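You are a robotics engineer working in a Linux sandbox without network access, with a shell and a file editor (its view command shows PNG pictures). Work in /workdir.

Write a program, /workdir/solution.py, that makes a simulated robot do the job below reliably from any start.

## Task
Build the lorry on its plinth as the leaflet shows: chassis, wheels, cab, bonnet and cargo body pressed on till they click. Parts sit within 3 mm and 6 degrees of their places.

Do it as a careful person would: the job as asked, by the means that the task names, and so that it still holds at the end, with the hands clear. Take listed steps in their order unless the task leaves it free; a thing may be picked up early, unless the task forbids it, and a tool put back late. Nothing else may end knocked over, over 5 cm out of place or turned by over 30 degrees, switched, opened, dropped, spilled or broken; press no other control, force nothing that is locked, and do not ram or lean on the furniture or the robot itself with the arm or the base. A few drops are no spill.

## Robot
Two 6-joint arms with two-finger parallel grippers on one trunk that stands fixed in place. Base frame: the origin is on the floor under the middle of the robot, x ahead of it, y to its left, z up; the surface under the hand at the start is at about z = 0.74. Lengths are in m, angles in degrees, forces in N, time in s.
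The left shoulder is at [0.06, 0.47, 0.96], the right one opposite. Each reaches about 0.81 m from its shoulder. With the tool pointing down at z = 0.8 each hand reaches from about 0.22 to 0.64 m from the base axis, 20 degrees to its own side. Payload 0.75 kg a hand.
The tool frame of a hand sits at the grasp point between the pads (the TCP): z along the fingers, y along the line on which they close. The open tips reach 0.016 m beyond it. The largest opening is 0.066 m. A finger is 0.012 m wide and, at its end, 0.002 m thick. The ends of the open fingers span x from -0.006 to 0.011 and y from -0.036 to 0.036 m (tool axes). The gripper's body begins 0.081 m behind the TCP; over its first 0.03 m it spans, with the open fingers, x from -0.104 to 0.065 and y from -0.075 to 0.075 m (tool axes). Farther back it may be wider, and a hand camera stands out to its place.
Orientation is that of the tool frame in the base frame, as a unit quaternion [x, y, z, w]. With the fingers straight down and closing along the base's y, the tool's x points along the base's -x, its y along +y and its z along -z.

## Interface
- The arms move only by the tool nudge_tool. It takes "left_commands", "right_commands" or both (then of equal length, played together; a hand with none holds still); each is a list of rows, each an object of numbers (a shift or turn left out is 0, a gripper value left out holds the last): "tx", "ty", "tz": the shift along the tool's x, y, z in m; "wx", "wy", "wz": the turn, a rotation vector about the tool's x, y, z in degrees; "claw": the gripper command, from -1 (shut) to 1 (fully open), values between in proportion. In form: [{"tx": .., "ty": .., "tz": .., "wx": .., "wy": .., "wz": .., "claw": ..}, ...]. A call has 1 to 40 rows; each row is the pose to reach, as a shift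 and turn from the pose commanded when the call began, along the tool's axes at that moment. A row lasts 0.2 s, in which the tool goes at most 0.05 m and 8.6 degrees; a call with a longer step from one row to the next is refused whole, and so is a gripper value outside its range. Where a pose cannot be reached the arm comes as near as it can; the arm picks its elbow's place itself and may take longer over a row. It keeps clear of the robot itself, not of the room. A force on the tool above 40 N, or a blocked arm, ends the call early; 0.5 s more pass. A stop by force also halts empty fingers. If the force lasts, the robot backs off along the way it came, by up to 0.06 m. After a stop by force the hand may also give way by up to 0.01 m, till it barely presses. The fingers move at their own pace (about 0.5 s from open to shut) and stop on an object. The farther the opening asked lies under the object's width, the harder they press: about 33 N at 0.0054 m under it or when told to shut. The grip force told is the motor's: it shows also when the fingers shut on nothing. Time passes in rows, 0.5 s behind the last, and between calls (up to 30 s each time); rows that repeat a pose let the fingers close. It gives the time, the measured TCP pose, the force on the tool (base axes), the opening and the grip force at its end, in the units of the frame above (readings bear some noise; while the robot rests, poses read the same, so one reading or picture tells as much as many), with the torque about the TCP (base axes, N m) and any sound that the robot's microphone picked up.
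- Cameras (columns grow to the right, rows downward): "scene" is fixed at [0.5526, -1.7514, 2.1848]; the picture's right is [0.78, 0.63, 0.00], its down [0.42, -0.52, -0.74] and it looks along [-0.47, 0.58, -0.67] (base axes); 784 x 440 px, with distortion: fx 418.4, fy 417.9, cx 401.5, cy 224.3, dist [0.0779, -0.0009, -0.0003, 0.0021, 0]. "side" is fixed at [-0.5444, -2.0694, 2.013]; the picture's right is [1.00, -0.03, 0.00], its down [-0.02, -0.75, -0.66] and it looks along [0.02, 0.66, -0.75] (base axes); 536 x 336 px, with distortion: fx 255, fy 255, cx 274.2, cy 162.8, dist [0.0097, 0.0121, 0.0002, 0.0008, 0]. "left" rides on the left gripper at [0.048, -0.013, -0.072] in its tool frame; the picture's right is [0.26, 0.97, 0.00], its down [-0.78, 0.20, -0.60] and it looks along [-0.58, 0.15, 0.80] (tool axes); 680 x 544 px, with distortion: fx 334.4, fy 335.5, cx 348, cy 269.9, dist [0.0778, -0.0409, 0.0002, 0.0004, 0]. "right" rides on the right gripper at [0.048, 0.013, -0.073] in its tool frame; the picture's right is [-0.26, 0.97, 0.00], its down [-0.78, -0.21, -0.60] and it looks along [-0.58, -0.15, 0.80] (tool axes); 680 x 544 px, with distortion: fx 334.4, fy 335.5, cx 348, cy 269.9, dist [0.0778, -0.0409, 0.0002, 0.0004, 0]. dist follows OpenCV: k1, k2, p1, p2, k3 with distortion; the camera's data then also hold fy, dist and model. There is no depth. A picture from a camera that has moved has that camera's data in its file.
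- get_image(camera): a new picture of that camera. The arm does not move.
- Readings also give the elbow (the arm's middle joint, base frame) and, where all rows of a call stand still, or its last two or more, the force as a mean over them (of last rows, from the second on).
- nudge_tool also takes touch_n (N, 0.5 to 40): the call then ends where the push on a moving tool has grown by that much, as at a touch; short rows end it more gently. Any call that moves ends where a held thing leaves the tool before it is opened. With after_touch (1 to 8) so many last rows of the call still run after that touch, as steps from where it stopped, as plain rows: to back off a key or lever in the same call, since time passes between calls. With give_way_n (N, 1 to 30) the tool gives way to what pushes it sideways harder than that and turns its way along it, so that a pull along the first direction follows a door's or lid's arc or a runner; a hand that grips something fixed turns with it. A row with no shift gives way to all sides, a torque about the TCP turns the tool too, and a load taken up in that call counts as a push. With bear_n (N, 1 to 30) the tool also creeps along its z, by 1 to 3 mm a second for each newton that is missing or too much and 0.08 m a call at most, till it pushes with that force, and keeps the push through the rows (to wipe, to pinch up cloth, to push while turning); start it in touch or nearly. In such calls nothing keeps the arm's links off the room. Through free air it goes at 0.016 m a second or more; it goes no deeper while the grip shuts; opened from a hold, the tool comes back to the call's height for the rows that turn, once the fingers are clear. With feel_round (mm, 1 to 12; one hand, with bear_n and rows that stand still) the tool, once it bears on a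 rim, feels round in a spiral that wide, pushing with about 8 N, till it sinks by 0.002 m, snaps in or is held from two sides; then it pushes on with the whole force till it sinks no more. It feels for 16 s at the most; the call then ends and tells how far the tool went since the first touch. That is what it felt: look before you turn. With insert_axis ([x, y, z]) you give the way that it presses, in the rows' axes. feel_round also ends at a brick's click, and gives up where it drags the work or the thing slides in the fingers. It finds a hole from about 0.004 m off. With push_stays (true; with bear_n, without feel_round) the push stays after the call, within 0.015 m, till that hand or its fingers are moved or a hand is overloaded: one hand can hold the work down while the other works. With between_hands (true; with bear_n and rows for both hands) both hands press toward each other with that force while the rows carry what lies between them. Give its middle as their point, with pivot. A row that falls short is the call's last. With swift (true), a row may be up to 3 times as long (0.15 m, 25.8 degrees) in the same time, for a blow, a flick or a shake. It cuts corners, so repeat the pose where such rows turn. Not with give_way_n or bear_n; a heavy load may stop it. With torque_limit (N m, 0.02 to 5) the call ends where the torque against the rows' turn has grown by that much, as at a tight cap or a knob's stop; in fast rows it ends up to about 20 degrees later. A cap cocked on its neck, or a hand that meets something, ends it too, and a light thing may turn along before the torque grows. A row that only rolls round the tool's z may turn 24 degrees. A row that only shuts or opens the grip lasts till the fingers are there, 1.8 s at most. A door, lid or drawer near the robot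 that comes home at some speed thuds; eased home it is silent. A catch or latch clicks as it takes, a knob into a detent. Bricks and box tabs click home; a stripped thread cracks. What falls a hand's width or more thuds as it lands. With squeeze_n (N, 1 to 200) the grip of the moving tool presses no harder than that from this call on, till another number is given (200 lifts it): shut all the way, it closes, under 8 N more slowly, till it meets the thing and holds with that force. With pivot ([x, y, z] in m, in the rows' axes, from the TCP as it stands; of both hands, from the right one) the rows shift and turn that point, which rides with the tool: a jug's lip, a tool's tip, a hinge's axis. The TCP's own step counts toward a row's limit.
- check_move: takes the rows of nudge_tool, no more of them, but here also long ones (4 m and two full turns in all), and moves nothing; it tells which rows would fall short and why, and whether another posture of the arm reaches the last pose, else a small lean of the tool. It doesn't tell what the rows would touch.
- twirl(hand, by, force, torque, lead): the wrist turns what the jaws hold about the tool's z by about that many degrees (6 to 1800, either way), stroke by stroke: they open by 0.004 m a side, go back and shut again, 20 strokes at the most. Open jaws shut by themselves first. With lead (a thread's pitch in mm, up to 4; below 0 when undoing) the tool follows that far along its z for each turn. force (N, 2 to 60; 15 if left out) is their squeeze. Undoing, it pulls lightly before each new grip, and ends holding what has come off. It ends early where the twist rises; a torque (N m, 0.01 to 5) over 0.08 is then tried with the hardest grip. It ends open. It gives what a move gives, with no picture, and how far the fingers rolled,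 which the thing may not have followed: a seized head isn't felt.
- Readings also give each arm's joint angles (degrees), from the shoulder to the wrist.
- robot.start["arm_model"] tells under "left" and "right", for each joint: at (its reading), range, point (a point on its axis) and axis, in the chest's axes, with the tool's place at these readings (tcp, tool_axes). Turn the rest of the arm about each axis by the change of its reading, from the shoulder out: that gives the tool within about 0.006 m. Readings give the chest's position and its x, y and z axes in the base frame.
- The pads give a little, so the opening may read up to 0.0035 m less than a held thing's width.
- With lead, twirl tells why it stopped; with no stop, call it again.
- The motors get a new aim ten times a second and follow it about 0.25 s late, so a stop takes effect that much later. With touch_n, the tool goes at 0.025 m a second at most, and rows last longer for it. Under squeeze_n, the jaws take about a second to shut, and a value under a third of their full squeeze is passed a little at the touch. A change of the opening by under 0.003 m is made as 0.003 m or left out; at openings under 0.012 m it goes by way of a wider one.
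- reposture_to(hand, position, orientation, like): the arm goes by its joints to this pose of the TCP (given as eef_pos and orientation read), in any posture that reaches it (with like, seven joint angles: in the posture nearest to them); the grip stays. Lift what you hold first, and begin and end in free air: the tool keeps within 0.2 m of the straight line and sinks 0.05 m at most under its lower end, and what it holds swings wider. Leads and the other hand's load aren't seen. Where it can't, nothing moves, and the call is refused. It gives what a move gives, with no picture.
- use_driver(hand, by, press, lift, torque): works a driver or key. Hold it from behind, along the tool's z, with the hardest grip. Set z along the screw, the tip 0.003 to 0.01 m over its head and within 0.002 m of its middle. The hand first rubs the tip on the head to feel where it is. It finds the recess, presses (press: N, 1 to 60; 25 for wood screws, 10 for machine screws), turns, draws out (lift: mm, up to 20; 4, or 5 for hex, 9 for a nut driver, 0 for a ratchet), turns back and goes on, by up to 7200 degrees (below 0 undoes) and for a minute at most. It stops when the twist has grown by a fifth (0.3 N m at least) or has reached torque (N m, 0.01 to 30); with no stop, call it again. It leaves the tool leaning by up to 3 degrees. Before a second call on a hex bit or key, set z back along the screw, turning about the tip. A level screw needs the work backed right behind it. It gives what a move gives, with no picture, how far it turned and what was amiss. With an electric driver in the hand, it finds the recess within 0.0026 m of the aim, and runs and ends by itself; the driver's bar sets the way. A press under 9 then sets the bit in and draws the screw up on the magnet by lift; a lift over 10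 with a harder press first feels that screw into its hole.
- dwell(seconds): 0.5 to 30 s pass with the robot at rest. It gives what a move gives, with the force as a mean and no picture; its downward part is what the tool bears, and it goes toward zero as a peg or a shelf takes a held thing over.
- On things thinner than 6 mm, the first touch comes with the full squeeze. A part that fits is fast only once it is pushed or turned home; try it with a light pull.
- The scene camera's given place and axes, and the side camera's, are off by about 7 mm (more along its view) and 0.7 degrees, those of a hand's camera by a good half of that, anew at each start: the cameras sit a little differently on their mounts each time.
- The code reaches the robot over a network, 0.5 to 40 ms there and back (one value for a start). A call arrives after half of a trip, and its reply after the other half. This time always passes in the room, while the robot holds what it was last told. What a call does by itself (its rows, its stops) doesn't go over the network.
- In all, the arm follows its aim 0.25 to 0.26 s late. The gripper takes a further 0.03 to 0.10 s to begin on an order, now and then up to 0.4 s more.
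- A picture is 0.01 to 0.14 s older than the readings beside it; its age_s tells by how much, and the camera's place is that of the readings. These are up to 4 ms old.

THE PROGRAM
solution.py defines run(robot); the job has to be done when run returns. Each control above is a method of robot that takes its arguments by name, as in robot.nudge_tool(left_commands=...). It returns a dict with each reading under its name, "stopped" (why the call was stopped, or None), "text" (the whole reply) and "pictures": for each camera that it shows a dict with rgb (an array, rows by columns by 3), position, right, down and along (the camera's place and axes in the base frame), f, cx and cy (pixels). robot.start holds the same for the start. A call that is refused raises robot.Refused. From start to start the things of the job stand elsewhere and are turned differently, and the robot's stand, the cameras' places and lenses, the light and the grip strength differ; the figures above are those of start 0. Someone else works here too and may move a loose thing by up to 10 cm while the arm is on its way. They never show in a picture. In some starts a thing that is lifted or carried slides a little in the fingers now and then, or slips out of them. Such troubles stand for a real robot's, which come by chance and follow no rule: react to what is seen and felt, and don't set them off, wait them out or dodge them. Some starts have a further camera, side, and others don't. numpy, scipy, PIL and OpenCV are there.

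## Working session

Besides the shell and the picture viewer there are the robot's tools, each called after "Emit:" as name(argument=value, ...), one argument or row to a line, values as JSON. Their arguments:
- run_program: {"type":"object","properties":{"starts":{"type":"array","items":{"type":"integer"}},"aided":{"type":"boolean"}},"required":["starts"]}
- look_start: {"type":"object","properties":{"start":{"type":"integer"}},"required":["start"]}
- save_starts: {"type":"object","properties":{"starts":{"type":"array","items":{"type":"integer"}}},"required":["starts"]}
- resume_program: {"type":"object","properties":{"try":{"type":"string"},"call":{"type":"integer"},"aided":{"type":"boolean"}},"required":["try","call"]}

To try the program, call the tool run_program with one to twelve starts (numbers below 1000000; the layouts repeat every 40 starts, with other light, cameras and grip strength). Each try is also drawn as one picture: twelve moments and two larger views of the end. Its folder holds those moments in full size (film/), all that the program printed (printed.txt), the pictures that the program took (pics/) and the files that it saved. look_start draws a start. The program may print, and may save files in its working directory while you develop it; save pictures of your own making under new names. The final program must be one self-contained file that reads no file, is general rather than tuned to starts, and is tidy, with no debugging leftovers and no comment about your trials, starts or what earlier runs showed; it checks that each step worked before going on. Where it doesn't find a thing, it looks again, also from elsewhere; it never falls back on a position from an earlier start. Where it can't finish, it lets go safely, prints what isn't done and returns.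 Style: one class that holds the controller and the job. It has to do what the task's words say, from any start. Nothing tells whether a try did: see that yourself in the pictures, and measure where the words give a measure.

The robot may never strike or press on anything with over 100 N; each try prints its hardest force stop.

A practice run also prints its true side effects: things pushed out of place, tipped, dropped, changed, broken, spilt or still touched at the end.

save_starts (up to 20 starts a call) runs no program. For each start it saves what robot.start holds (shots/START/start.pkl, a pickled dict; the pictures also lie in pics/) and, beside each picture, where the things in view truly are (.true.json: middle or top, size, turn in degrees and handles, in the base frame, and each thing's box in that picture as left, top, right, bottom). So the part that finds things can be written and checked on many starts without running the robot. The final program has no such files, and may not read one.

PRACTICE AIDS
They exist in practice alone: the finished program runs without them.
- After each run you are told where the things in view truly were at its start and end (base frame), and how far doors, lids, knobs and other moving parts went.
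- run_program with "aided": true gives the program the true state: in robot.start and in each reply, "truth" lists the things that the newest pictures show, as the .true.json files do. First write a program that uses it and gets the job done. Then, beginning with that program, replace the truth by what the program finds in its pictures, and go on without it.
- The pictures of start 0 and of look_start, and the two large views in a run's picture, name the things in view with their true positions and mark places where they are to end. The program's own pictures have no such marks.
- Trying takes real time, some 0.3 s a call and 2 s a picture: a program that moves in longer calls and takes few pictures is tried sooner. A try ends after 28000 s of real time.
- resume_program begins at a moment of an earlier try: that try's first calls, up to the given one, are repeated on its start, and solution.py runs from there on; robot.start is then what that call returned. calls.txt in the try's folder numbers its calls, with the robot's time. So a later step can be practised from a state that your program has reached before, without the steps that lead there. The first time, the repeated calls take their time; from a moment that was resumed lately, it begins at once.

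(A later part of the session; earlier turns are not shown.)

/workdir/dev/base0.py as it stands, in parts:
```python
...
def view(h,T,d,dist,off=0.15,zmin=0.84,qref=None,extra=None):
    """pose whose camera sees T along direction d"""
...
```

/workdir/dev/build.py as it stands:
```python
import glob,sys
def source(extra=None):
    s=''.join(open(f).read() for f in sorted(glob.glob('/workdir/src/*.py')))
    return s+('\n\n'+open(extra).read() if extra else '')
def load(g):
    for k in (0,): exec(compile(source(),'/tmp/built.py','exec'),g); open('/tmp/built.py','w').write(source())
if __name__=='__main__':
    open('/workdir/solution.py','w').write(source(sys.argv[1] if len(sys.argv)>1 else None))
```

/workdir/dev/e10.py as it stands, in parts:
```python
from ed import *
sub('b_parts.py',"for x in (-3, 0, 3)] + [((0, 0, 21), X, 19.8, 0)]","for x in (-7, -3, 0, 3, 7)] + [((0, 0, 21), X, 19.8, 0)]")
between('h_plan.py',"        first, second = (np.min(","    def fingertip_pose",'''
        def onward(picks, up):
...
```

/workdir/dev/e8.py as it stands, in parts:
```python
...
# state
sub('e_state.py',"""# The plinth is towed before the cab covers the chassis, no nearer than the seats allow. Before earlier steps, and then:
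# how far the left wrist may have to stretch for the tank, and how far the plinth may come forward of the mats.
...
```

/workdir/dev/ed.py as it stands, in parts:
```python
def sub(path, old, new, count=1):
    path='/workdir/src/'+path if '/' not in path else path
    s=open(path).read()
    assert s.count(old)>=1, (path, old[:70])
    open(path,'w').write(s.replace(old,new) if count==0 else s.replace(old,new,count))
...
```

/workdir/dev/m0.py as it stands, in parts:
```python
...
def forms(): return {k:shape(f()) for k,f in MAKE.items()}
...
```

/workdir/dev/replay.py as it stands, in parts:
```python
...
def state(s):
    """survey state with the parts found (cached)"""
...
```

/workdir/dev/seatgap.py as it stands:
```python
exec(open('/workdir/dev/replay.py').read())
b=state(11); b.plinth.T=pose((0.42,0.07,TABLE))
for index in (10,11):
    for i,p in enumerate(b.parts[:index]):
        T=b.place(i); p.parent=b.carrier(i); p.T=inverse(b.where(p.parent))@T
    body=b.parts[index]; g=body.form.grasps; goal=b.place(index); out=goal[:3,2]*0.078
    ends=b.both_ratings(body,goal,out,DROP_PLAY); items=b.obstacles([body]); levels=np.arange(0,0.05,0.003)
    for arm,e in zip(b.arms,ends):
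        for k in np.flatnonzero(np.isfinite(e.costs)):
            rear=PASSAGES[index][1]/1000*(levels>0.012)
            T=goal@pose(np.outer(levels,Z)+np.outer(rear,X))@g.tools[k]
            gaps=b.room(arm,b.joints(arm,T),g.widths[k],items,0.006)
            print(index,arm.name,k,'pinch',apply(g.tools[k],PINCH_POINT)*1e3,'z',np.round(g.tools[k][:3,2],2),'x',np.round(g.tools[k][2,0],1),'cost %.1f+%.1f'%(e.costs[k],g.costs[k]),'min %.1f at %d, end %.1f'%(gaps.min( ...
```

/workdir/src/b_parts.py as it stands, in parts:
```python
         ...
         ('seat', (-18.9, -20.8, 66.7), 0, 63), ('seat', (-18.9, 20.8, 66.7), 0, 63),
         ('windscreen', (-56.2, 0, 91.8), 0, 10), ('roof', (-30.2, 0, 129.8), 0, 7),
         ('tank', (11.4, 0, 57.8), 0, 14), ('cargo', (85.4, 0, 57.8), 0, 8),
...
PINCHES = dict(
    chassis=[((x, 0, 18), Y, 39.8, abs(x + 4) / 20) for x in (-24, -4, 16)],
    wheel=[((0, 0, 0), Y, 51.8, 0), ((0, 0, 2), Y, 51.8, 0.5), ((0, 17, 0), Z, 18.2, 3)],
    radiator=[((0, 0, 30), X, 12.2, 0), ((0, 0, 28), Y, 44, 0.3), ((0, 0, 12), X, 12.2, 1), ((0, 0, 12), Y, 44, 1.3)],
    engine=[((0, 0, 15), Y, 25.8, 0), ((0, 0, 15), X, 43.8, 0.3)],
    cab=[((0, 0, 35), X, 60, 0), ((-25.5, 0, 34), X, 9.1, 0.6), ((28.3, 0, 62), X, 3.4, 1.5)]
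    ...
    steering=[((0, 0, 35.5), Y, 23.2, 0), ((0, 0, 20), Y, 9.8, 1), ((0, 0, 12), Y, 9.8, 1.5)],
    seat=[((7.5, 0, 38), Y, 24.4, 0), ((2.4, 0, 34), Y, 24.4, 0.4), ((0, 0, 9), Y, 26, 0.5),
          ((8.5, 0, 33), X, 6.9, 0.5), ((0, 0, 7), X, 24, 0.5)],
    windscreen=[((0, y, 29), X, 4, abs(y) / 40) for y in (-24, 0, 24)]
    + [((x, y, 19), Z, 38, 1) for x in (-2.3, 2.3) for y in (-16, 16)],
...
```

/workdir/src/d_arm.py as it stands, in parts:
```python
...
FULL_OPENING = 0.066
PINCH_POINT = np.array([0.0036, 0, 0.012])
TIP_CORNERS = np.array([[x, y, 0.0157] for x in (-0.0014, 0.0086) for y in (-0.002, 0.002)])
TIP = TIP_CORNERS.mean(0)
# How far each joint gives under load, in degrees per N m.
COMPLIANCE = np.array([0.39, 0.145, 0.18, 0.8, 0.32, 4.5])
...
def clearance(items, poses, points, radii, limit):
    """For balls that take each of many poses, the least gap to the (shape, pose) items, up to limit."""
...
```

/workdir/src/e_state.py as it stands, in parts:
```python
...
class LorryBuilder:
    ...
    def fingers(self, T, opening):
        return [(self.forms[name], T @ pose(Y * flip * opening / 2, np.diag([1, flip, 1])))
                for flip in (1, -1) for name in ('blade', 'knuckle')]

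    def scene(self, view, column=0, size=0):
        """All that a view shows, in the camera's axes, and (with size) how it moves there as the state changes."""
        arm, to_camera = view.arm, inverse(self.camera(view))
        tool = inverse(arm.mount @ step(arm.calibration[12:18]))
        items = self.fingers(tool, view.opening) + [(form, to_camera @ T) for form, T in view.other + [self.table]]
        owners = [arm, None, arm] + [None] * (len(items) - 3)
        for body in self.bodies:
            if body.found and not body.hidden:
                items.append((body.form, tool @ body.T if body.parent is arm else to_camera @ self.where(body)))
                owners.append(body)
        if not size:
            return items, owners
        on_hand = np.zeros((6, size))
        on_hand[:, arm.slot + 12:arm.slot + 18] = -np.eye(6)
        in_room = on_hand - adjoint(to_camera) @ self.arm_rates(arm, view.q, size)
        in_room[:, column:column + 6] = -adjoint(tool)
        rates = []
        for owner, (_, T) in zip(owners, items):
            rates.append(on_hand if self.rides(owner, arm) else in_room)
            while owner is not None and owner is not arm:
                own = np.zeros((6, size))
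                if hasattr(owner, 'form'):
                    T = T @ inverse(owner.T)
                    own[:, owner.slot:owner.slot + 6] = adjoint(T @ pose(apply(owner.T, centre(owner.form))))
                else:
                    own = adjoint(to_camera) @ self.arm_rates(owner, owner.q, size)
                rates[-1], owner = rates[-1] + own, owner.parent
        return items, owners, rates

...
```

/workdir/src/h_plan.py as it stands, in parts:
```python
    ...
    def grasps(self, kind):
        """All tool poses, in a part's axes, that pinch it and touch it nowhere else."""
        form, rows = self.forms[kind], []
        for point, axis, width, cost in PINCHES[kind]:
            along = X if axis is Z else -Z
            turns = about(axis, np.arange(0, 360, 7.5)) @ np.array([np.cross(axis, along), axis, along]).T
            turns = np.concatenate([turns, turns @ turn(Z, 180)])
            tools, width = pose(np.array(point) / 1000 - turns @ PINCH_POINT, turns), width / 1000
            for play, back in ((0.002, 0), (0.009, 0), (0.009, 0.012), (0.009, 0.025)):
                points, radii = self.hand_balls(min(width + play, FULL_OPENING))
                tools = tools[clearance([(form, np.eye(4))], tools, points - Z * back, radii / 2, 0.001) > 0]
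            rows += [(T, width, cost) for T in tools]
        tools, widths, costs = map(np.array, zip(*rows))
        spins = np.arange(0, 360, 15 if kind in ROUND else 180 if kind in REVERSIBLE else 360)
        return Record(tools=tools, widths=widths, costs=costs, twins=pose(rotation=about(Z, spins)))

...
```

```bash
cd /workdir && cat > /tmp/e4.py <<'EOF'
from ed import *
sub('d_arm.py',"PINCH_POINT = np.array([0.0036, 0, 0.012])\n","PINCH_POINT = np.array([0.0036, 0, 0.012])\n# Points well within a finger's pad, of which one at least has to lie on what it pinches.\nPAD = np.array([PINCH_POINT, (0.0006, 0, 0.0137), (0.0066, 0, 0.0137)])\n")
sub('h_plan.py',"""            for play, back in ((0.002, 0), (0.009, 0), (0.009, 0.012), (0.009, 0.025)):
""","""            tools = tools[clearance([(form, np.eye(4))], tools, PAD + Y * (width / 2 - 0.0005), 0.0, 0.002) < 0.0004]
            for play, back in ((0.002, 0), (0.009, 0), (0.009, 0.012), (0.009, 0.025)):
""")
sub('b_parts.py',"""    seat=[((7.5, 0, 38), Y, 24.4, 0), ((2.4, 0, 34), Y, 24.4, 0.4), ((0, 0, 9), Y, 26, 0.5),
          ((8.5, 0, 33), X, 6.9, 0.5), ((0, 0, 7), X, 24, 0.5)],
""","""    seat=[((7.5, 0, 38), Y, 24.4, 0), ((5.2, 0, 36), Y, 24.4, 0.3), ((2.4, 0, 34), Y, 24.4, 0.4),
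          ((0, 0, 9), Y, 26, 0.5), ((8.5, 0, 33), X, 6.9, 0.5), ((0, 0, 7), X, 24, 0.5)],
""")
sub('b_parts.py',"('windscreen', (-56.2, 0, 91.8), 0, 10)","('windscreen', (-56.2, 0, 91.8), 0, 12.5)")
sub('e_state.py',"""        items = self.fingers(tool, view.opening) + [(form, to_camera @ T) for form, T in view.other + [self.table]]
""","""        items = self.fingers(tool, view.opening)
        items += [(form, to_camera @ T) for form, T in view.other + [self.table, self.platform]]
""")
EOF
dev/py /tmp/e4.py; cat > /tmp/p10.py <<'EOF'
from replay import *
b=state(11)
for kind in PINCHES:
    g=b.forms[kind].grasps; print(kind,len(g.tools),end='; ')
EOF
dev/py /tmp/p10.py; echo; sed -i 's/rear=PASSAGES\[index\]\[1\]/rear=PASSAGES[index][2]/' dev/seatgap.py; dev/py seatgap.py; cat src/a_geo.py | sed -n 95,183p
```

```text
chassis 142; wheel 288; radiator 384; engine 192; cab 480; bonnet 80; steering 196; seat 496; windscreen 672; roof 288; tank 576; cargo 302; drum 384; tailgate 672; 
10 left 185 pinch [ 5.2  0.  36. ] z [ 0.79  0.   -0.61] x 0.8 cost 3.5+0.3 min 0.4 at 21, end 0.4
10 left 186 pinch [ 5.2  0.  36. ] z [ 0.71  0.   -0.71] x 0.7 cost 3.4+0.3 min -0.5 at 15, end 0.4
10 left 212 pinch [ 2.4  0.  34. ] z [ 0.71  0.   -0.71] x -0.7 cost 3.0+0.4 min 0.4 at 21, end 0.8
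10 left 213 pinch [ 2.4  0.  34. ] z [ 0.61  0.   -0.79] x -0.6 cost 3.2+0.4 min -0.2 at 15, end 0.3
10 left 237 pinch [ 2.4  0.  34. ] z [ 0.79  0.   -0.61] x 0.8 cost 2.4+0.4 min 1.3 at 15, end 1.8
10 left 238 pinch [ 2.4  0.  34. ] z [ 0.71  0.   -0.71] x 0.7 cost 2.3+0.4 min 0.5 at 15, end 1.6
10 left 239 pinch [ 2.4  0.  34. ] z [ 0.61  0.   -0.79] x 0.6 cost 2.8+0.4 min 0.3 at 21, end 0.8
10 left 240 pinch [ 2.4  0.  34. ] z [ 0.5   0.   -0.87] x 0.5 cost 3.1+0.4 min -0.0 at 15, end 0.3
10 left 241 pinch [ 2.4  0.  34. ] z [ 0.38  0.   -0.92] x 0.4 cost 3.3+0.4 min -1.1 at 18, end 0.0
10 right 185 pinch [ 5.2  0.  36. ] z [ 0.79  0.   -0.61] x 0.8 cost 3.9+0.3 min 0.3 at 0, end 0.3
10 right 186 pinch [ 5.2  0.  36. ] z [ 0.71  0.   -0.71] x 0.7 cost 3.7+0.3 min -0.5 at 15, end 0.3
10 right 212 pinch [ 2.4  0.  34. ] z [ 0.71  0.   -0.71] x -0.7 cost 3.4+0.4 min 0.3 at 15, end 0.8
10 right 213 pinch [ 2.4  0.  34. ] z [ 0.61  0.   -0.79] x -0.6 cost 3.7+0.4 min -0.2 at 18, end 0.3
10 right 237 pinch [ 2.4  0.  34. ] z [ 0.79  0.   -0.61] x 0.8 cost 2.7+0.4 min 1.3 at 21, end 1.8
10 right 238 pinch [ 2.4  0.  34. ] z [ 0.71  0.   -0.71] x 0.7 cost 2.7+0.4 min 0.5 at 21, end 1.6
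10 right 239 pinch [ 2.4  0.  34. ] z [ 0.61  0.   -0.79] x 0.6 cost 3.3+0.4 min 0.3 at 15, end 0.8
10 right 240 pinch [ 2.4  0.  34. ] z [ 0.5   0.   -0.87] x 0.5 cost 3.8+0.4 min -0.0 at 18, end 0.3
11 left 185 pinch [ 5.2  0.  36. ] z [ 0.79  0.   -0.61] x 0.8 cost 3.6+0.3 min 0.3 at 3, end 0.3
11 left 186 pinch [ 5.2  0.  36. ] z [ 0.71  0.   -0.71] x 0.7 cost 3.4+0.3 min 0.3 at 0, end 0.3
11 left 212 pinch [ 2.4  0.  34. ] z [ 0.71  0.   -0.71] x -0.7 cost 3.0+0.4 min 0.8 at 0, end 0.8
11 left 213 pinch [ 2.4  0.  34. ] z [ 0.61  0.   -0.79] x -0.6 cost 3.2+0.4 min 0.3 at 0, end 0.3
11 left 237 pinch [ 2.4  0.  34. ] z [ 0.79  0.   -0.61] x 0.8 cost 2.4+0.4 min 1.8 at 6, end 1.8
11 left 238 pinch [ 2.4  0.  34. ] z [ 0.71  0.   -0.71] x 0.7 cost 2.4+0.4 min 1.6 at 0, end 1.6
11 left 239 pinch [ 2.4  0.  34. ] z [ 0.61  0.   -0.79] x 0.6 cost 2.8+0.4 min 0.8 at 0, end 0.8
11 left 240 pinch [ 2.4  0.  34. ] z [ 0.5   0.   -0.87] x 0.5 cost 3.0+0.4 min 0.3 at 0, end 0.3
11 left 241 pinch [ 2.4  0.  34. ] z [ 0.38  0.   -0.92] x 0.4 cost 3.3+0.4 min 0.0 at 0, end 0.0
11 right 185 pinch [ 5.2  0.  36. ] z [ 0.79  0.   -0.61] x 0.8 cost 5.1+0.3 min 0.3 at 12, end 0.3
11 right 186 pinch [ 5.2  0.  36. ] z [ 0.71  0.   -0.71] x 0.7 cost 5.8+0.3 min 0.3 at 0, end 0.3
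11 right 237 pinch [ 2.4  0.  34. ] z [ 0.79  0.   -0.61] x 0.8 cost 3.8+0.4 min 1.8 at 12, end 1.8
11 right 238 pinch [ 2.4  0.  34. ] z [ 0.71  0.   -0.71] x 0.7 cost 4.5+0.4 min 1.6 at 12, end 1.6
        a2, b2 = np.roll(a, -1, 0), np.roll(b, -1, 0)
        normals = unit(np.vstack([np.cross(b2 - a, b - a2), np.cross(a, a2).sum(0), np.cross(b, b2).sum(0)]))
        corners.append(np.vstack([a, b]))
        middles = np.vstack([(a + a2 + b + b2) / 4, a.mean(0), b.mean(0)])
        normals *= np.sign(((middles - corners[-1].mean(0)) * normals).sum(1))[:, None]
        planes.append(np.c_[normals, (normals * middles).sum(1)][np.arange(22) % (n + 2)])
        for i in range(n):
            for p, q, other in ((a[i], a2[i], n), (b[i], b2[i], n + 1), (a[i], b[i], (i - 1) % n)):
                length = np.linalg.norm(q - p)
                count = max(1, round(length / spacing))
                along = (np.arange(count)[:, None] + 0.5) / count
                facts = np.r_[unit(q - p), normals[i], normals[other], index, length / count]
                rows.append(np.c_[p + along * (q - p), np.tile(facts, (count, 1))])
    rows, every = np.vstack(rows), np.vstack(corners)
    return Record(planes=np.array(planes), corners=corners, paints=np.array([PAINTS.index(s[2]) for s in solids]),
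                  lows=np.array([c.min(0) for c in corners]), highs=np.array([c.max(0) for c in corners]),
                  low=every.min(0), high=every.max(0), size=np.linalg.norm(np.ptp(every, axis=0)),
                  points=rows[:, :3], tangents=rows[:, 3:6],
                  faces=rows[:, 6:12].reshape(-1, 2, 3), solid=rows[:, 12].astype(int), lengths=rows[:, 13],
                  lottery=np.arange(len(rows)) * 0.6180339887 % 1)


def centre(form):
    return (form.low + form.high) / 2


def cast(items, origin, rays):
    """First hit of each ray among (shape, pose) items: distance, item, paint and normal."""
    n = len(rays)
    hit = Record(t=np.full(n, 9.0), item=np.full(n, -1), paint=np.full(n, -1), normal=np.zeros((n, 3)))
    for index, (form, T) in enumerate(items):
        o, d = (origin - T[:3, 3]) @ T[:3, :3], rays @ T[:3, :3]
        slope = 1 / np.where(np.abs(d) < 1e-9, 1e-9, d)
        t0, t1 = (form.low - o) * slope, (form.high - o) * slope
        enter = np.minimum(t0, t1).max(1)
        some = np.flatnonzero((np.maximum(t0, t1).min(1) > np.maximum(enter, 0)) & (enter < hit.t))
        if not len(some):
            continue
        enter, leave = 0, 9
        for k in range(3):
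            t0, t1 = (np.outer(slope[some, k], side[:, k] - o[k]) for side in (form.lows, form.highs))
            enter, leave = np.maximum(enter, np.minimum(t0, t1)), np.minimum(leave, np.maximum(t0, t1))
        ray, solid = np.nonzero(leave > enter)
        ray, pairs = some[ray], np.arange(len(ray))
        rate = (form.planes[solid, :, :3] @ d[ray, :, None])[..., 0]
        reach = (form.planes[..., 3] - form.planes[..., :3] @ o)[solid] / np.where(rate == 0, 1e-12, rate)
        entries = np.where(rate < 0, reach, -9)
        face = entries.argmax(1)
        t = entries[pairs, face]
        good = np.flatnonzero((t > 0) & (t < np.where(rate < 0, 9, reach).min(1)) & (t < hit.t[ray]))
        good = good[np.argsort(-t[good])]
        ray, solid = ray[good], solid[good]
        hit.t[ray], hit.item[ray], hit.paint[ray] = t[good], index, form.paints[solid]
        hit.normal[ray] = form.planes[solid, face[good], :3] @ T[:3, :3].T
    return hit


def aspects(form, count=150):
    """For each of the DIRECTIONS: points that show on a shape from there, their paints and the area that shows."""
    spread = np.outer(np.arange(1, 1200), [0.7548776662, 0.5698402910]) % 1
    corners, seen = np.vstack(form.corners), []
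    for direction in DIRECTIONS:
        shadow = (corners - centre(form)) @ (np.eye(3) - np.outer(direction, direction))
        across = np.linalg.svd(shadow, full_matrices=False)[2][:2]
        flat, eye = (corners - centre(form)) @ across.T, centre(form) + 2 * direction
        rays = unit((flat.min(0) + spread * np.ptp(flat, axis=0)) @ across - 2 * direction)
        hit = cast([(form, np.eye(4))], eye, rays)
        some = np.resize(np.flatnonzero(hit.item == 0), count)
        area = (hit.item == 0).mean() * np.ptp(flat, axis=0).prod()
        seen.append((eye + rays[some] * hit.t[some, None], hit.paint[some], area))
    points, paints, areas = map(np.array, zip(*seen))
    return Record(points=np.float32(points - centre(form)), paints=paints, areas=areas)


def rests(form, is_round):
    """The turns in which a shape lies on one of its large sides, each with the height of its middle."""
    hull, sides = ConvexHull(np.vstack(form.corners)), [[-Z, 0.0]]
    a, b, c = hull.points[hull.simplices.T]
    areas = np.linalg.norm(np.cross(b - a, c - a), axis=1)
    for k in np.argsort(-areas):
        normal = hull.equations[k, :3]
        same = [side for side in sides if (abs(side[0][2] - normal[2]) < 0.3 if is_round else side[0] @ normal > 0.93)]
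        if same:
            same[0][1] += areas[k]
        else:
            sides.append([normal, areas[k]])
    turns = [Rotation.align_vectors([-Z], [normal])[0].as_matrix() for normal, area in sides
             if area > 0.2 * max(side[1] for side in sides) or normal[2] == -1]
    return [(R, -((hull.points - centre(form)) @ R[2]).min()) for R in turns]
```

```bash
cd /workdir; ls src dev runs | head -100; wc -l src/*.py; cat /tmp/e4.py; cat dev/final.py
```

```text
dev:
an1.py
an10.py
an2.py
an3.py
an4.py
an5.py
an6.py
an7.py
an8.py
an9.py
ba.py
bak
band.py
base0.py
build.py
cache
cam.py
chk_find.py
chk_plan.py
descent.py
dims.py
drumfit.py
drumfit2.py
drumfit3.py
drumfit4.py
dry.py
e10.py
e8.py
e9.py
ed.py
edge2.py
edge_stats.py
eng.py
f16.py
fake.py
final.py
fitcal.py
fric.py
grip0.py
grip1.py
harness.py
heights.py
jt.py
kin.py
lg.sh
m0.py
masks5.pkl
mk.sh
models.py
mount.py
mount2.py
ov.py
params.json
plot.py
pushtest.py
py
q10.py
q11.py
q12.py
q13.py
q14.py
q15.py
q16.py
q9.py
replay.py
rerun.py
resid.py
seatgap.py
sep.py
servo.py
sheet.py
show.py
sm.sh
snap.py
state5.pkl
stiff.py
t_exp.py
t_id.py
t_job.py
t_noise.py
t_servo.py
t_settle.py
t_survey.py
testA.py
tone_stats.py
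truth.py
up.py
zoom.py
zoomraw.py
zs.py

runs:
002_start1
004_start0
005_start3
006_start3
007_start5
008_start5
009_start5
   183 src/a_geo.py
   178 src/b_parts.py
   164 src/c_see.py
   184 src/d_arm.py
   329 src/e_state.py
   256 src/f_find.py
   307 src/g_move.py
   204 src/h_plan.py
   684 src/i_job.py
  2489 total
from ed import *
sub('d_arm.py',"PINCH_POINT = np.array([0.0036, 0, 0.012])\n","PINCH_POINT = np.array([0.0036, 0, 0.012])\n# Points well within a finger's pad, of which one at least has to lie on what it pinches.\nPAD = np.array([PINCH_POINT, (0.0006, 0, 0.0137), (0.0066, 0, 0.0137)])\n")
sub('h_plan.py',"""            for play, back in ((0.002, 0), (0.009, 0), (0.009, 0.012), (0.009, 0.025)):
""","""            tools = tools[clearance([(form, np.eye(4))], tools, PAD + Y * (width / 2 - 0.0005), 0.0, 0.002) < 0.0004]
            for play, back in ((0.002, 0), (0.009, 0), (0.009, 0.012), (0.009, 0.025)):
""")
sub('b_parts.py',"""    seat=[((7.5, 0, 38), Y, 24.4, 0), ((2.4, 0, 34), Y, 24.4, 0.4), ((0, 0, 9), Y, 26, 0.5),
          ((8.5, 0, 33), X, 6.9, 0.5), ((0, 0, 7), X, 24, 0.5)],
""","""    seat=[((7.5, 0, 38), Y, 24.4, 0), ((5.2, 0, 36), Y, 24.4, 0.3), ((2.4, 0, 34), Y, 24.4, 0.4),
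          ((0, 0, 9), Y, 26, 0.5), ((8.5, 0, 33), X, 6.9, 0.5), ((0, 0, 7), X, 24, 0.5)],
""")
sub('b_parts.py',"('windscreen', (-56.2, 0, 91.8), 0, 10)","('windscreen', (-56.2, 0, 91.8), 0, 12.5)")
sub('e_state.py',"""        items = self.fingers(tool, view.opening) + [(form, to_camera @ T) for form, T in view.other + [self.table]]
""","""        items = self.fingers(tool, view.opening)
        items += [(form, to_camera @ T) for form, T in view.other + [self.table, self.platform]]
""")
"""writes the final file: src without the dev lines, plus run()"""
import sys; sys.path.insert(0,'/workdir/dev')
from build import source
s=''.join(l for l in source().splitlines(True) if not l.rstrip().endswith('# dev'))+'\n\ndef run(robot):\n    LorryBuilder(robot).build()\n'
open(sys.argv[1] if len(sys.argv)>1 else '/workdir/solution.py','w').write(s); compile(s,'x','exec')
```

```bash
cd /workdir; cat src/a_geo.py src/b_parts.py
```

```text
"""Builds the kit lorry on its plinth with two arms.

The hand cameras' pictures are matched with models of the kit. One filter keeps the poses of all parts together with
the errors of both arms, so that a part is placed relative to what carries it. Each step is checked by sight, by the
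grip's width and by the sound of its click, and is tried again from a new look if it did not work.
"""
import re
from contextlib import suppress
from types import SimpleNamespace as Record

import cv2
import numpy as np
from scipy.linalg import block_diag
from scipy.spatial import ConvexHull, cKDTree
from scipy.spatial.transform import Rotation

X, Y, Z = np.eye(3)
QUARTER_TURNS = Rotation.create_group('O').as_matrix()
DIRECTIONS = np.array([[np.sqrt(1 - h * h) * np.cos(2.4 * k), np.sqrt(1 - h * h) * np.sin(2.4 * k), h]
                       for k, h in enumerate(np.linspace(-0.99, 0.99, 100))])


# ---------------------------------------------------------------- poses (4 x 4, metres)

def unit(v):
    return v / np.maximum(np.linalg.norm(v, axis=-1, keepdims=True), 1e-12)


def turn(axis, degrees):
    return cv2.Rodrigues(unit(np.asarray(axis, float)) * np.radians(degrees))[0]


def pose(position=(0, 0, 0), rotation=np.eye(3)):
    T = np.tile(np.eye(4), np.broadcast_shapes(np.shape(position)[:-1], np.shape(rotation)[:-2]) + (1, 1))
    T[..., :3, :3], T[..., :3, 3] = rotation, position
    return T


def inverse(T):
    return pose(-T[:3, :3].T @ T[:3, 3], T[:3, :3].T)


def apply(T, points):
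    return np.asarray(points) @ T[:3, :3].T + T[:3, 3]


def step(v):
    """The pose of a shift and a rotation vector."""
    return pose(v[:3], cv2.Rodrigues(np.array(v[3:6], float))[0])


def gap(A, B):
    """The shift and rotation vector that lead from A to B, in A's axes."""
    T = inverse(A) @ B
    return np.r_[T[:3, 3], Rotation.from_matrix(T[:3, :3]).as_rotvec()]


def adjoint(T):
    """Carries a small motion given in T's own axes into the axes that T is given in."""
    R, p = T[:3, :3], T[:3, 3]
    return np.block([[R, np.cross(p, R.T).T], [np.zeros((3, 3)), R]])


# ---------------------------------------------------------------- shapes: unions of convex solids (millimetres)

def ring(axis, outline, level):
    return np.insert(np.asarray(outline, float), 'xyz'.index(axis), level, axis=1)


def prism(axis, outline, low, high, paint):
    return ring(axis, outline, low), ring(axis, outline, high), paint


def box(x, y, z, paint):
    return prism('z', [(x[0], y[0]), (x[1], y[0]), (x[1], y[1]), (x[0], y[1])], z[0], z[1], paint)


def rod(axis, at, radius, low, high, paint, tip=None):
    """A cylinder or, with a tip radius, a cone."""
    angles = np.arange(20) * np.pi / 10
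    circle = np.c_[np.cos(angles), np.sin(angles)] * 1.006
    return ring(axis, at + circle * radius, low), ring(axis, at + circle * (tip or radius), high), paint


def mirrored(solids, axis='y'):
    flip = 1 - 2 * np.eye(3)['xyz'.index(axis)]
    return solids + [(a * flip, b * flip, paint) for a, b, paint in solids]


def shape(solids, spacing=0.001):
    """Face planes for ray casting and points along all edges."""
    planes, corners, rows = [], [], []
    for index, (a, b, _) in enumerate(solids):
        a, b, n = a / 1000, b / 1000, len(a)
        a2, b2 = np.roll(a, -1, 0), np.roll(b, -1, 0)
        normals = unit(np.vstack([np.cross(b2 - a, b - a2), np.cross(a, a2).sum(0), np.cross(b, b2).sum(0)]))
        corners.append(np.vstack([a, b]))
        middles = np.vstack([(a + a2 + b + b2) / 4, a.mean(0), b.mean(0)])
        normals *= np.sign(((middles - corners[-1].mean(0)) * normals).sum(1))[:, None]
        planes.append(np.c_[normals, (normals * middles).sum(1)][np.arange(22) % (n + 2)])
        for i in range(n):
            for p, q, other in ((a[i], a2[i], n), (b[i], b2[i], n + 1), (a[i], b[i], (i - 1) % n)):
                length = np.linalg.norm(q - p)
                count = max(1, round(length / spacing))
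                along = (np.arange(count)[:, None] + 0.5) / count
                facts = np.r_[unit(q - p), normals[i], normals[other], index, length / count]
                rows.append(np.c_[p + along * (q - p), np.tile(facts, (count, 1))])
    rows, every = np.vstack(rows), np.vstack(corners)
    return Record(planes=np.array(planes), corners=corners, paints=np.array([PAINTS.index(s[2]) for s in solids]),
                  lows=np.array([c.min(0) for c in corners]), highs=np.array([c.max(0) for c in corners]),
                  low=every.min(0), high=every.max(0), size=np.linalg.norm(np.ptp(every, axis=0)),
                  points=rows[:, :3], tangents=rows[:, 3:6],
                  faces=rows[:, 6:12].reshape(-1, 2, 3), solid=rows[:, 12].astype(int), lengths=rows[:, 13],
                  lottery=np.arange(len(rows)) * 0.6180339887 % 1)


def centre(form):
    return (form.low + form.high) / 2


def cast(items, origin, rays):
    """First hit of each ray among (shape, pose) items: distance, item, paint and normal."""
    n = len(rays)
    hit = Record(t=np.full(n, 9.0), item=np.full(n, -1), paint=np.full(n, -1), normal=np.zeros((n, 3)))
    for index, (form, T) in enumerate(items):
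        o, d = (origin - T[:3, 3]) @ T[:3, :3], rays @ T[:3, :3]
        slope = 1 / np.where(np.abs(d) < 1e-9, 1e-9, d)
        t0, t1 = (form.low - o) * slope, (form.high - o) * slope
        enter = np.minimum(t0, t1).max(1)
        some = np.flatnonzero((np.maximum(t0, t1).min(1) > np.maximum(enter, 0)) & (enter < hit.t))
        if not len(some):
            continue
        enter, leave = 0, 9
        for k in range(3):
            t0, t1 = (np.outer(slope[some, k], side[:, k] - o[k]) for side in (form.lows, form.highs))
            enter, leave = np.maximum(enter, np.minimum(t0, t1)), np.minimum(leave, np.maximum(t0, t1))
        ray, solid = np.nonzero(leave > enter)
        ray, pairs = some[ray], np.arange(len(ray))
        rate = (form.planes[solid, :, :3] @ d[ray, :, None])[..., 0]
        reach = (form.planes[..., 3] - form.planes[..., :3] @ o)[solid] / np.where(rate == 0, 1e-12, rate)
        entries = np.where(rate < 0, reach, -9)
        face = entries.argmax(1)
        t = entries[pairs, face]
        good = np.flatnonzero((t > 0) & (t < np.where(rate < 0, 9, reach).min(1)) & (t < hit.t[ray]))
        good = good[np.argsort(-t[good])]
        ray, solid = ray[good], solid[good]
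        hit.t[ray], hit.item[ray], hit.paint[ray] = t[good], index, form.paints[solid]
        hit.normal[ray] = form.planes[solid, face[good], :3] @ T[:3, :3].T
    return hit


def aspects(form, count=150):
    """For each of the DIRECTIONS: points that show on a shape from there, their paints and the area that shows."""
    spread = np.outer(np.arange(1, 1200), [0.7548776662, 0.5698402910]) % 1
    corners, seen = np.vstack(form.corners), []
    for direction in DIRECTIONS:
        shadow = (corners - centre(form)) @ (np.eye(3) - np.outer(direction, direction))
        across = np.linalg.svd(shadow, full_matrices=False)[2][:2]
        flat, eye = (corners - centre(form)) @ across.T, centre(form) + 2 * direction
        rays = unit((flat.min(0) + spread * np.ptp(flat, axis=0)) @ across - 2 * direction)
        hit = cast([(form, np.eye(4))], eye, rays)
        some = np.resize(np.flatnonzero(hit.item == 0), count)
        area = (hit.item == 0).mean() * np.ptp(flat, axis=0).prod()
        seen.append((eye + rays[some] * hit.t[some, None], hit.paint[some], area))
    points, paints, areas = map(np.array, zip(*seen))
    return Record(points=np.float32(points - centre(form)), paints=paints, areas=areas)


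def rests(form, is_round):
    """The turns in which a shape lies on one of its large sides, each with the height of its middle."""
    hull, sides = ConvexHull(np.vstack(form.corners)), [[-Z, 0.0]]
    a, b, c = hull.points[hull.simplices.T]
    areas = np.linalg.norm(np.cross(b - a, c - a), axis=1)
    for k in np.argsort(-areas):
        normal = hull.equations[k, :3]
        same = [side for side in sides if (abs(side[0][2] - normal[2]) < 0.3 if is_round else side[0] @ normal > 0.93)]
        if same:
            same[0][1] += areas[k]
        else:
            sides.append([normal, areas[k]])
    turns = [Rotation.align_vectors([-Z], [normal])[0].as_matrix() for normal, area in sides
             if area > 0.2 * max(side[1] for side in sides) or normal[2] == -1]
    return [(R, -((hull.points - centre(form)) @ R[2]).min()) for R in turns]


# ---------------------------------------------------------------- the kit (millimetres; x to the lorry's rear, z up)

# Log brightness and two log colour ratios of each paint, and how much light and shade spread them.
PALETTE = dict(
    mat=(4.5, -0.33, -0.02, 0.45, 0.07, 0.08), wood=(5.1, 0.10, -0.31, 0.35, 0.06, 0.08),
    slate=(4.8, -0.04, 0.03, 0.4, 0.06, 0.07), brass=(4.2, 0.21, -1.05, 0.6, 0.12, 0.35),
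    steel=(5.1, -0.02, -0.05, 0.6, 0.08, 0.1), black=(4.25, -0.045, 0.0, 0.45, 0.07, 0.08),
    hole=(3.5, -0.08, -0.06, 0.45, 0.15, 0.25), tan=(4.95, 0.16, -0.51, 0.45, 0.07, 0.1),
    floor=(4.35, 0.21, -0.56, 0.45, 0.07, 0.12), glass=(4.8, -0.2, 0.13, 0.45, 0.07, 0.12),
    red=(4.6, 0.83, -0.5, 0.45, 0.2, 0.16), grey=(5.0, -0.07, 0.02, 0.4, 0.06, 0.07),
    iron=(4.55, -0.08, 0.01, 0.45, 0.07, 0.08), leather=(4.3, 0.37, -0.46, 0.45, 0.1, 0.12),
    olive=(4.35, -0.085, -0.42, 0.45, 0.06, 0.12), blue=(4.35, -0.41, 0.57, 0.62, 0.15, 0.18),
    cream=(5.35, 0.02, -0.14, 0.35, 0.06, 0.08), amber=(4.85, 0.42, -0.73, 0.45, 0.2, 0.28),
    stand=(4.45, 0.16, -0.52, 0.5, 0.08, 0.13), tyre=(3.95, -0.02, -0.01, 0.45, 0.07, 0.08),
    grille=(4.0, -0.05, -0.18, 0.55, 0.14, 0.2), finger=(3.8, 0.0, -0.02, 0.5, 0.07, 0.09))
PAINTS = list(PALETTE)
TONES, SPREADS = np.array(list(PALETTE.values()), np.float32).reshape(-1, 2, 3).transpose(1, 0, 2)


def span(half, middle=0.0):
    return middle - half, middle + half


def peg(at, radius, low, high, paint):
    return [rod('z', at, radius, low, high - 1.5, paint), rod('z', at, radius, high - 1.5, high, paint, radius - 0.8)]


def hole(at, radius, level):
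    return rod('z', at, radius, level - 0.02, level + 0.02, 'hole')


def bevelled(a, b, top, bottom=0.01):
    """The outline of a rectangle with its upper and lower corners cut."""
    return [(a[0] + bottom, b[0]), (a[1] - bottom, b[0]), (a[1], b[0] + bottom), (a[1], b[1] - top),
            (a[1] - top, b[1]), (a[0] + top, b[1]), (a[0], b[1] - top), (a[0], b[0] + bottom)]


def mat_solids(side):
    """A parts mat with its wheel cradles and, on the right, the slotted holders."""
    solids = [prism('z', bevelled(span(165), span(165), 4.7, 4.7), 0, 8, 'mat')]
    for offset in (-1, 1):
        solids += [box(span(21, x), span(1.9, 128.2 * side + 11.7 * offset), (8, 25.4), 'stand') for x in CRADLES]
        solids += [box(span(2.8, x + 5.8 * offset), span(30, -18), (8, 16.7), 'stand') for x in HOLDERS if side < 0]
    return solids


def furniture_solids():
    """From the left mat's middle: the table, the leaflet and the shirt at its back, and the wall at its side."""
    leaflet = prism('y', [(215, 0), (400, 0), (400, 275), (350, 275)], -1100, 325, 'cream')
    return ([box((-205, 450), (-1100, 325), (-30, 0), 'wood')],
            [leaflet, box((192, 400), (-50, 200), (0, 85), 'cream')],
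            [box((-700, 450), (325, 600), (0, 900), 'cream')])


def kit_solids():
    """The plinth and each kind of part."""
    kit = {'plinth': [box(span(155), span(72), (0, 11.7), 'slate')]}
    for x, radius in ((-34.8, 4.7), (40.4, 3.3)):
        kit['plinth'] += [rod('z', (x, 0), 10.7, 11.7, 16.3, 'brass', 8), rod('z', (x, 0), 7.9, 16.3, 48, 'brass')]
        kit['plinth'] += peg((x, 0), radius, 48, 57, 'steel')
    kit['chassis'] = [
        box((-138.4, 144), span(19.9), (14.2, 24), 'black'), box((-144, -138.4), span(43.7), (14.8, 22.8), 'black'),
        hole((-33, 0), 5.2, 24), hole((42, 0), 3.7, 24)]
    for x in (-98.1, 87.4):
        kit['chassis'] += [prism('y', bevelled(span(7, x), span(7, 7.6), 3.5, 3.5), -30.3, 30.3, 'black'),
                           rod('y', (x, 7.6), 3.3, -44.2, 44.2, 'steel')]
    for x, y, radius in ((-130.3, 12, 2.8), (-130.3, -12, 2.8), (-106.2, 0, 3.3), (-82.1, 0, 2.3), (-47.9, 0, 3.3),
                         (-11.9, 0, 2.3), (13.1, 12, 2.8), (13.1, -12, 2.8), (62.1, 0, 3.3), (122.2, 0, 2.3)):
        kit['chassis'].append(rod('z', (x, y), radius, 24, 32, 'black', radius - 0.4))
    kit['wheel'] = [
        rod('z', (0, 0), 25.9, -6.6, 6.6, 'tyre'), rod('z', (0, 0), 15.2, 9, 9.15, 'tan'), hole((0, 0), 4, -9.1),
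        *mirrored([rod('z', (0, 0), 25.9, 6.6, 9.1, 'tyre', 23)], 'z')]
    kit['radiator'] = [
        prism('x', bevelled(span(22), (0, 44.2), 6.1), -6.1, 6.1, 'tan'), rod('z', (0, 0), 2.9, 44, 46.8, 'steel'),
        box(span(6.12), span(18), (6.6, 37.3), 'grille')]
    kit['engine'] = [
        box(span(21.9), span(12.9), (0, 24.1), 'iron'), box((-20.1, 7.8), span(9), (24.1, 30.3), 'red'),
        rod('z', (15.3, 0), 6, 24.1, 35, 'black')]
    kit['cab'] = [
        box(span(29.9), span(45.9), (0, 8.8), 'tan'), box((-20.9, 26.6), span(43.1), (1, 8.9), 'floor'),
        box((-30, -20.9), span(46), (0.1, 43.9), 'tan'), box((26.6, 30), span(46), (0.1, 72), 'tan'),
        box((-27.7, -23.3), span(42.3), (43, 43.92), 'floor'), box((26.58, 30.02), span(22), (50.1, 64.1), 'black'),
        hole((-18.8, 0), 3.4, 8.9), hole((17, 0), 2.5, 8.9), rod('z', (-11.8, -20.9), 2.4, 8.9, 18, 'black')]
    kit['cab'] += mirrored([
        box(span(29), (43.1, 46.05), (0.1, 35.9), 'tan'), box((18.3, 29.9), (38.1, 45.9), (0.1, 71.9), 'tan'),
        rod('z', (23.6, 40.1), 2.4, 71.9, 79, 'tan'), rod('z', (11.8, 14.8), 2, 8.9, 17.5, 'floor'),
        rod('z', (11.8, 26.8), 2, 8.9, 17.5, 'floor')])
    kit['bonnet'] = [prism('x', bevelled(span(23.4), (43.7, 50), 6.2), -28.3, 35.3, 'tan')] + mirrored([
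        box((-28.3, 35.3), (20.4, 23.4), (0, 43.7), 'tan'), box((-28.2, 35.2), (17, 20.4), (6, 43.7), 'tan'),
        rod('x', (40, 27.7), 5.2, -21.9, -15, 'black', 3), rod('x', (40, 27.7), 5, -22.2, -21.9, 'steel')])
    for (x0, z0), (x1, z1) in (((-35, 12.2), (-23, 22.2)), ((-23, 22.2), (19.1, 22.2)), ((19.1, 22.2), (35.2, 7.1))):
        wing = [(x0, z0), (x1, z1), (x1, z1 - 2.5), (x0, z0 - 2.5)]
        kit['bonnet'] += mirrored([prism('y', wing, 23.4, 52.1, 'black')])
    rim = rod('y', (9.65, 37), 1.9, 0, 0, 'black')[0]
    kit['steering'] = [
        rod('z', (0, 0), 7.45, 0, 3, 'black'), rod('z', (0, 0), 7.45, 3, 5, 'black', 4.9),
        rod('z', (0, 0), 4.9, 5, 33.5, 'black'), rod('z', (0, 0), 4, 33.5, 36.1, 'black'),
        *[(rim @ turn(Z, angle), rim @ turn(Z, angle + 22.5), 'black') for angle in np.arange(0, 360, 22.5)]]
    kit['seat'] = [
        box(span(12), span(12.7), (0, 9.7), 'black'),
        prism('y', bevelled(span(12), (9.7, 15.5), 2), -13, 13, 'leather'),
        prism('y', bevelled((5.1, 12), (13, 44), 1.9), -12.2, 12.2, 'leather')]
    kit['windscreen'] = [
        box(span(2), span(42), (0, 38), 'tan'), *mirrored([box(span(2.02), (1.7, 37.9), (15, 35.1), 'glass')])]
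    arch = [(-46, 0), (46, 0), (46, 8.2), (42.3, 11.6), (15.1, 13.6), (-15.1, 13.6), (-42.3, 11.6), (-46, 8.2)]
    kit['roof'] = [prism('x', arch, -29, 29, 'cream')]
    kit['roof'] += [box((-28.2, -22.2), span(2.9, y), (12.6, 16), 'amber') for y in (-13, 0, 13)]
    kit['tank'] = [
        box(span(8.6), span(18.9), (0, 10), 'black'),
        prism('y', bevelled(span(9.9), (9.4, 31), 3.7, 3.7), -28, 28, 'grey'),
        *mirrored([prism('y', bevelled(span(10.1), (9.2, 31.2), 3.8, 3.8), 15.5, 18.6, 'black')])]
    kit['cargo'] = [
        box(span(60), span(49.9), (12.3, 15.9), 'olive'), box((-60.01, -56.1), span(50.01), (12.3, 48), 'olive'),
        box(span(48), span(20), (0, 12.3), 'olive'), *peg((20, 0), 3.4, 15.9, 29.2, 'steel')]
    kit['cargo'] += mirrored([
        box(span(59.9), (46.4, 50), (12.3, 40.1), 'olive'), box((49, 51.9), (42.2, 46.4), (15.9, 40), 'olive'),
        box((56.7, 59.8), (42.2, 46.4), (15.9, 40), 'olive'), *peg((-35, 22), 3.6, 15.9, 26.1, 'olive')])
    kit['drum'] = [
        rod('z', (0, 0), 13.9, 0.05, 42.15, 'blue'), *[rod('z', (0, 0), 14.5, z, z + 0.8, 'blue') for z in (0, 41.4)]]
    kit['tailgate'] = [
        box(span(2), span(46), (0, 26), 'olive'), *mirrored([box(span(2.02), (27.9, 38.2), (17.4, 23.4), 'red')])]
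    return kit


CRADLES, HOLDERS = (-118.1, -28), (98.3, 140.3)
ROUND = ('wheel', 'steering', 'drum')
REVERSIBLE = ('radiator', 'windscreen', 'tank', 'tailgate')
# The steps that end with a click, each with the places, on its part or on what that carries, to press it home.
CLICKS = {0: ((3, 0, 24), (30, 0, 24), (13.1, 0, 55), (29.1, 0, 72)), 8: ((3, 0, 50),),
          7: ((0, 0, 8.9), (9, 0, 8.9), (-9, 12, 8.9), (0.5, 0, 85.6)),
          15: ((0, 0, 15.9), (-18, 0, 15.9), (3, 0, 34.2)), **dict.fromkeys((1, 2, 3, 4, 18), ((0, 0, 9.1),))}
# The steps whose parts first go down a narrow passage: its lower end, the pegs' depth and the shift to its middle.
PASSAGES = {8: (10, 6, 0, 0), 9: (15, 9, 5, 0), 10: (13.5, 9, 1.1, 5), 11: (13.5, 9, -1.5, -4), 14: (14, 8, 5, 0)}

# The leaflet's steps: part, its place on the plinth, its turn about x there, and the depth to which it engages.
STEPS = [('chassis', (-1.7, 0, 33.8), 0, 9),
         ('wheel', (-99.8, 41.1, 41.4), -90, 12.2), ('wheel', (85.7, 41.1, 41.4), -90, 12.2),
         ('wheel', (-99.8, -41.1, 41.4), 90, 12.2), ('wheel', (85.7, -41.1, 41.4), 90, 12.2),
         ('radiator', (-132, 0, 57.8), 0, 8), ('engine', (-95.9, 0, 57.8), 0, 8), ('cab', (-30.7, 0, 57.8), 0, 8),
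         ('bonnet', (-96.8, 0, 51.8), 0, 50), ('steering', (-42.5, -20.9, 66.7), 0, 36),
         ('seat', (-18.9, -20.8, 66.7), 0, 63), ('seat', (-18.9, 20.8, 66.7), 0, 63),
         ('windscreen', (-56.2, 0, 91.8), 0, 12.5), ('roof', (-30.2, 0, 129.8), 0, 7),
         ('tank', (11.4, 0, 57.8), 0, 14), ('cargo', (85.4, 0, 57.8), 0, 8),
         ('drum', (50.4, 22, 73.7), 0, 10), ('drum', (50.4, -22, 73.7), 0, 10), ('wheel', (105.4, 0, 82.8), 0, 13),
         ('tailgate', (139.7, 0, 73.7), 0, 24)]
# For each step, the step whose part carries it; -1 is the plinth.
CARRIERS = [-1] + [0] * 8 + [7] * 5 + [0] * 2 + [15] * 4
ROAD_WHEELS, CAB, ROOF = (1, 2, 3, 4), 7, 13
ON_RIGHT_MAT = (3, 4, 12, 13, 15, 16, 17, 18, 19)
FINDING_ORDER = (1, 2, 3, 4, 12, 19, 0, 7, 8, 15, 13, 18, 16, 17, 14, 6, 5, 10, 11, 9)
# The steps whose parts come in a cradle or holder: the place on the mat and the turn about x.
STANDS = {1: ((-118.1, 128.2, 34), -90), 2: ((-28, 128.2, 34), -90), 3: ((-118.1, -128.2, 34), 90),
          4: ((-28, -128.2, 34), 90), 12: ((140.3, -18, 8), 0), 19: ((98.3, -18, 8), 0)}

# Where each part can be pinched: the point between the fingertips, the closing axis, the width and a cost.
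PINCHES = dict(
    chassis=[((x, 0, 18), Y, 39.8, abs(x + 4) / 20) for x in (-24, -4, 16)],
    wheel=[((0, 0, 0), Y, 51.8, 0), ((0, 0, 2), Y, 51.8, 0.5), ((0, 17, 0), Z, 18.2, 3)],
    radiator=[((0, 0, 30), X, 12.2, 0), ((0, 0, 28), Y, 44, 0.3), ((0, 0, 12), X, 12.2, 1), ((0, 0, 12), Y, 44, 1.3)],
    engine=[((0, 0, 15), Y, 25.8, 0), ((0, 0, 15), X, 43.8, 0.3)],
    cab=[((0, 0, 35), X, 60, 0), ((-25.5, 0, 34), X, 9.1, 0.6), ((28.3, 0, 62), X, 3.4, 1.5)]
    + [((0, y, 34), X, 60, 2) for y in (-32, 32)] + [((x, y, 29), Y, 3, 1.5) for x in (-2, 8) for y in (-44.5, 44.5)]
    + [((x, y, 18), Z, 35.9, 2.5) for x in (-11, -3) for y in (-45, 45)],
    bonnet=[((4, 0, 35), Y, 46.8, 0)] + [((x, 0, 46.8), Z, 6.3, 3) for x in (-21, 28)],
    steering=[((0, 0, 35.5), Y, 23.2, 0), ((0, 0, 20), Y, 9.8, 1), ((0, 0, 12), Y, 9.8, 1.5)],
    seat=[((7.5, 0, 38), Y, 24.4, 0), ((5.2, 0, 36), Y, 24.4, 0.3), ((2.4, 0, 34), Y, 24.4, 0.4),
          ((0, 0, 9), Y, 26, 0.5), ((8.5, 0, 33), X, 6.9, 0.5), ((0, 0, 7), X, 24, 0.5)],
    windscreen=[((0, y, 29), X, 4, abs(y) / 40) for y in (-24, 0, 24)]
    + [((x, y, 19), Z, 38, 1) for x in (-2.3, 2.3) for y in (-16, 16)],
    roof=[((0, y, 6.5), X, 58, abs(y) / 30) for y in (-20, 0, 20)],
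    tank=[((x, 0, 21), Y, 56, abs(x) / 10) for x in (-7, -3, 0, 3, 7)] + [((0, 0, 21), X, 19.8, 0)],
    cargo=[((-58, y, 37), X, 3.9, 0.2 + abs(y) / 40) for y in (-20, 0, 20)] + [((0, 0, 5), Y, 40, 2)]
    + [((x, y, 29), Y, 3.6, abs(x) / 40) for x in (-25, 0, 25) for y in (-48.2, 48.2)],
    drum=[((0, 0, 30), Y, 28, 0), ((0, 0, 21), Y, 28, 0.3), ((0, 0, 11), Y, 28, 1), ((0, 6, 21.3), Z, 42.6, 2)],
    tailgate=[((0, y, 19), X, 4, abs(y) / 40) for y in (-20, 0, 20)]
    + [((x, y, 13), Z, 26, 1) for x in (-2.3, 2.3) for y in (-18, 18)])
```

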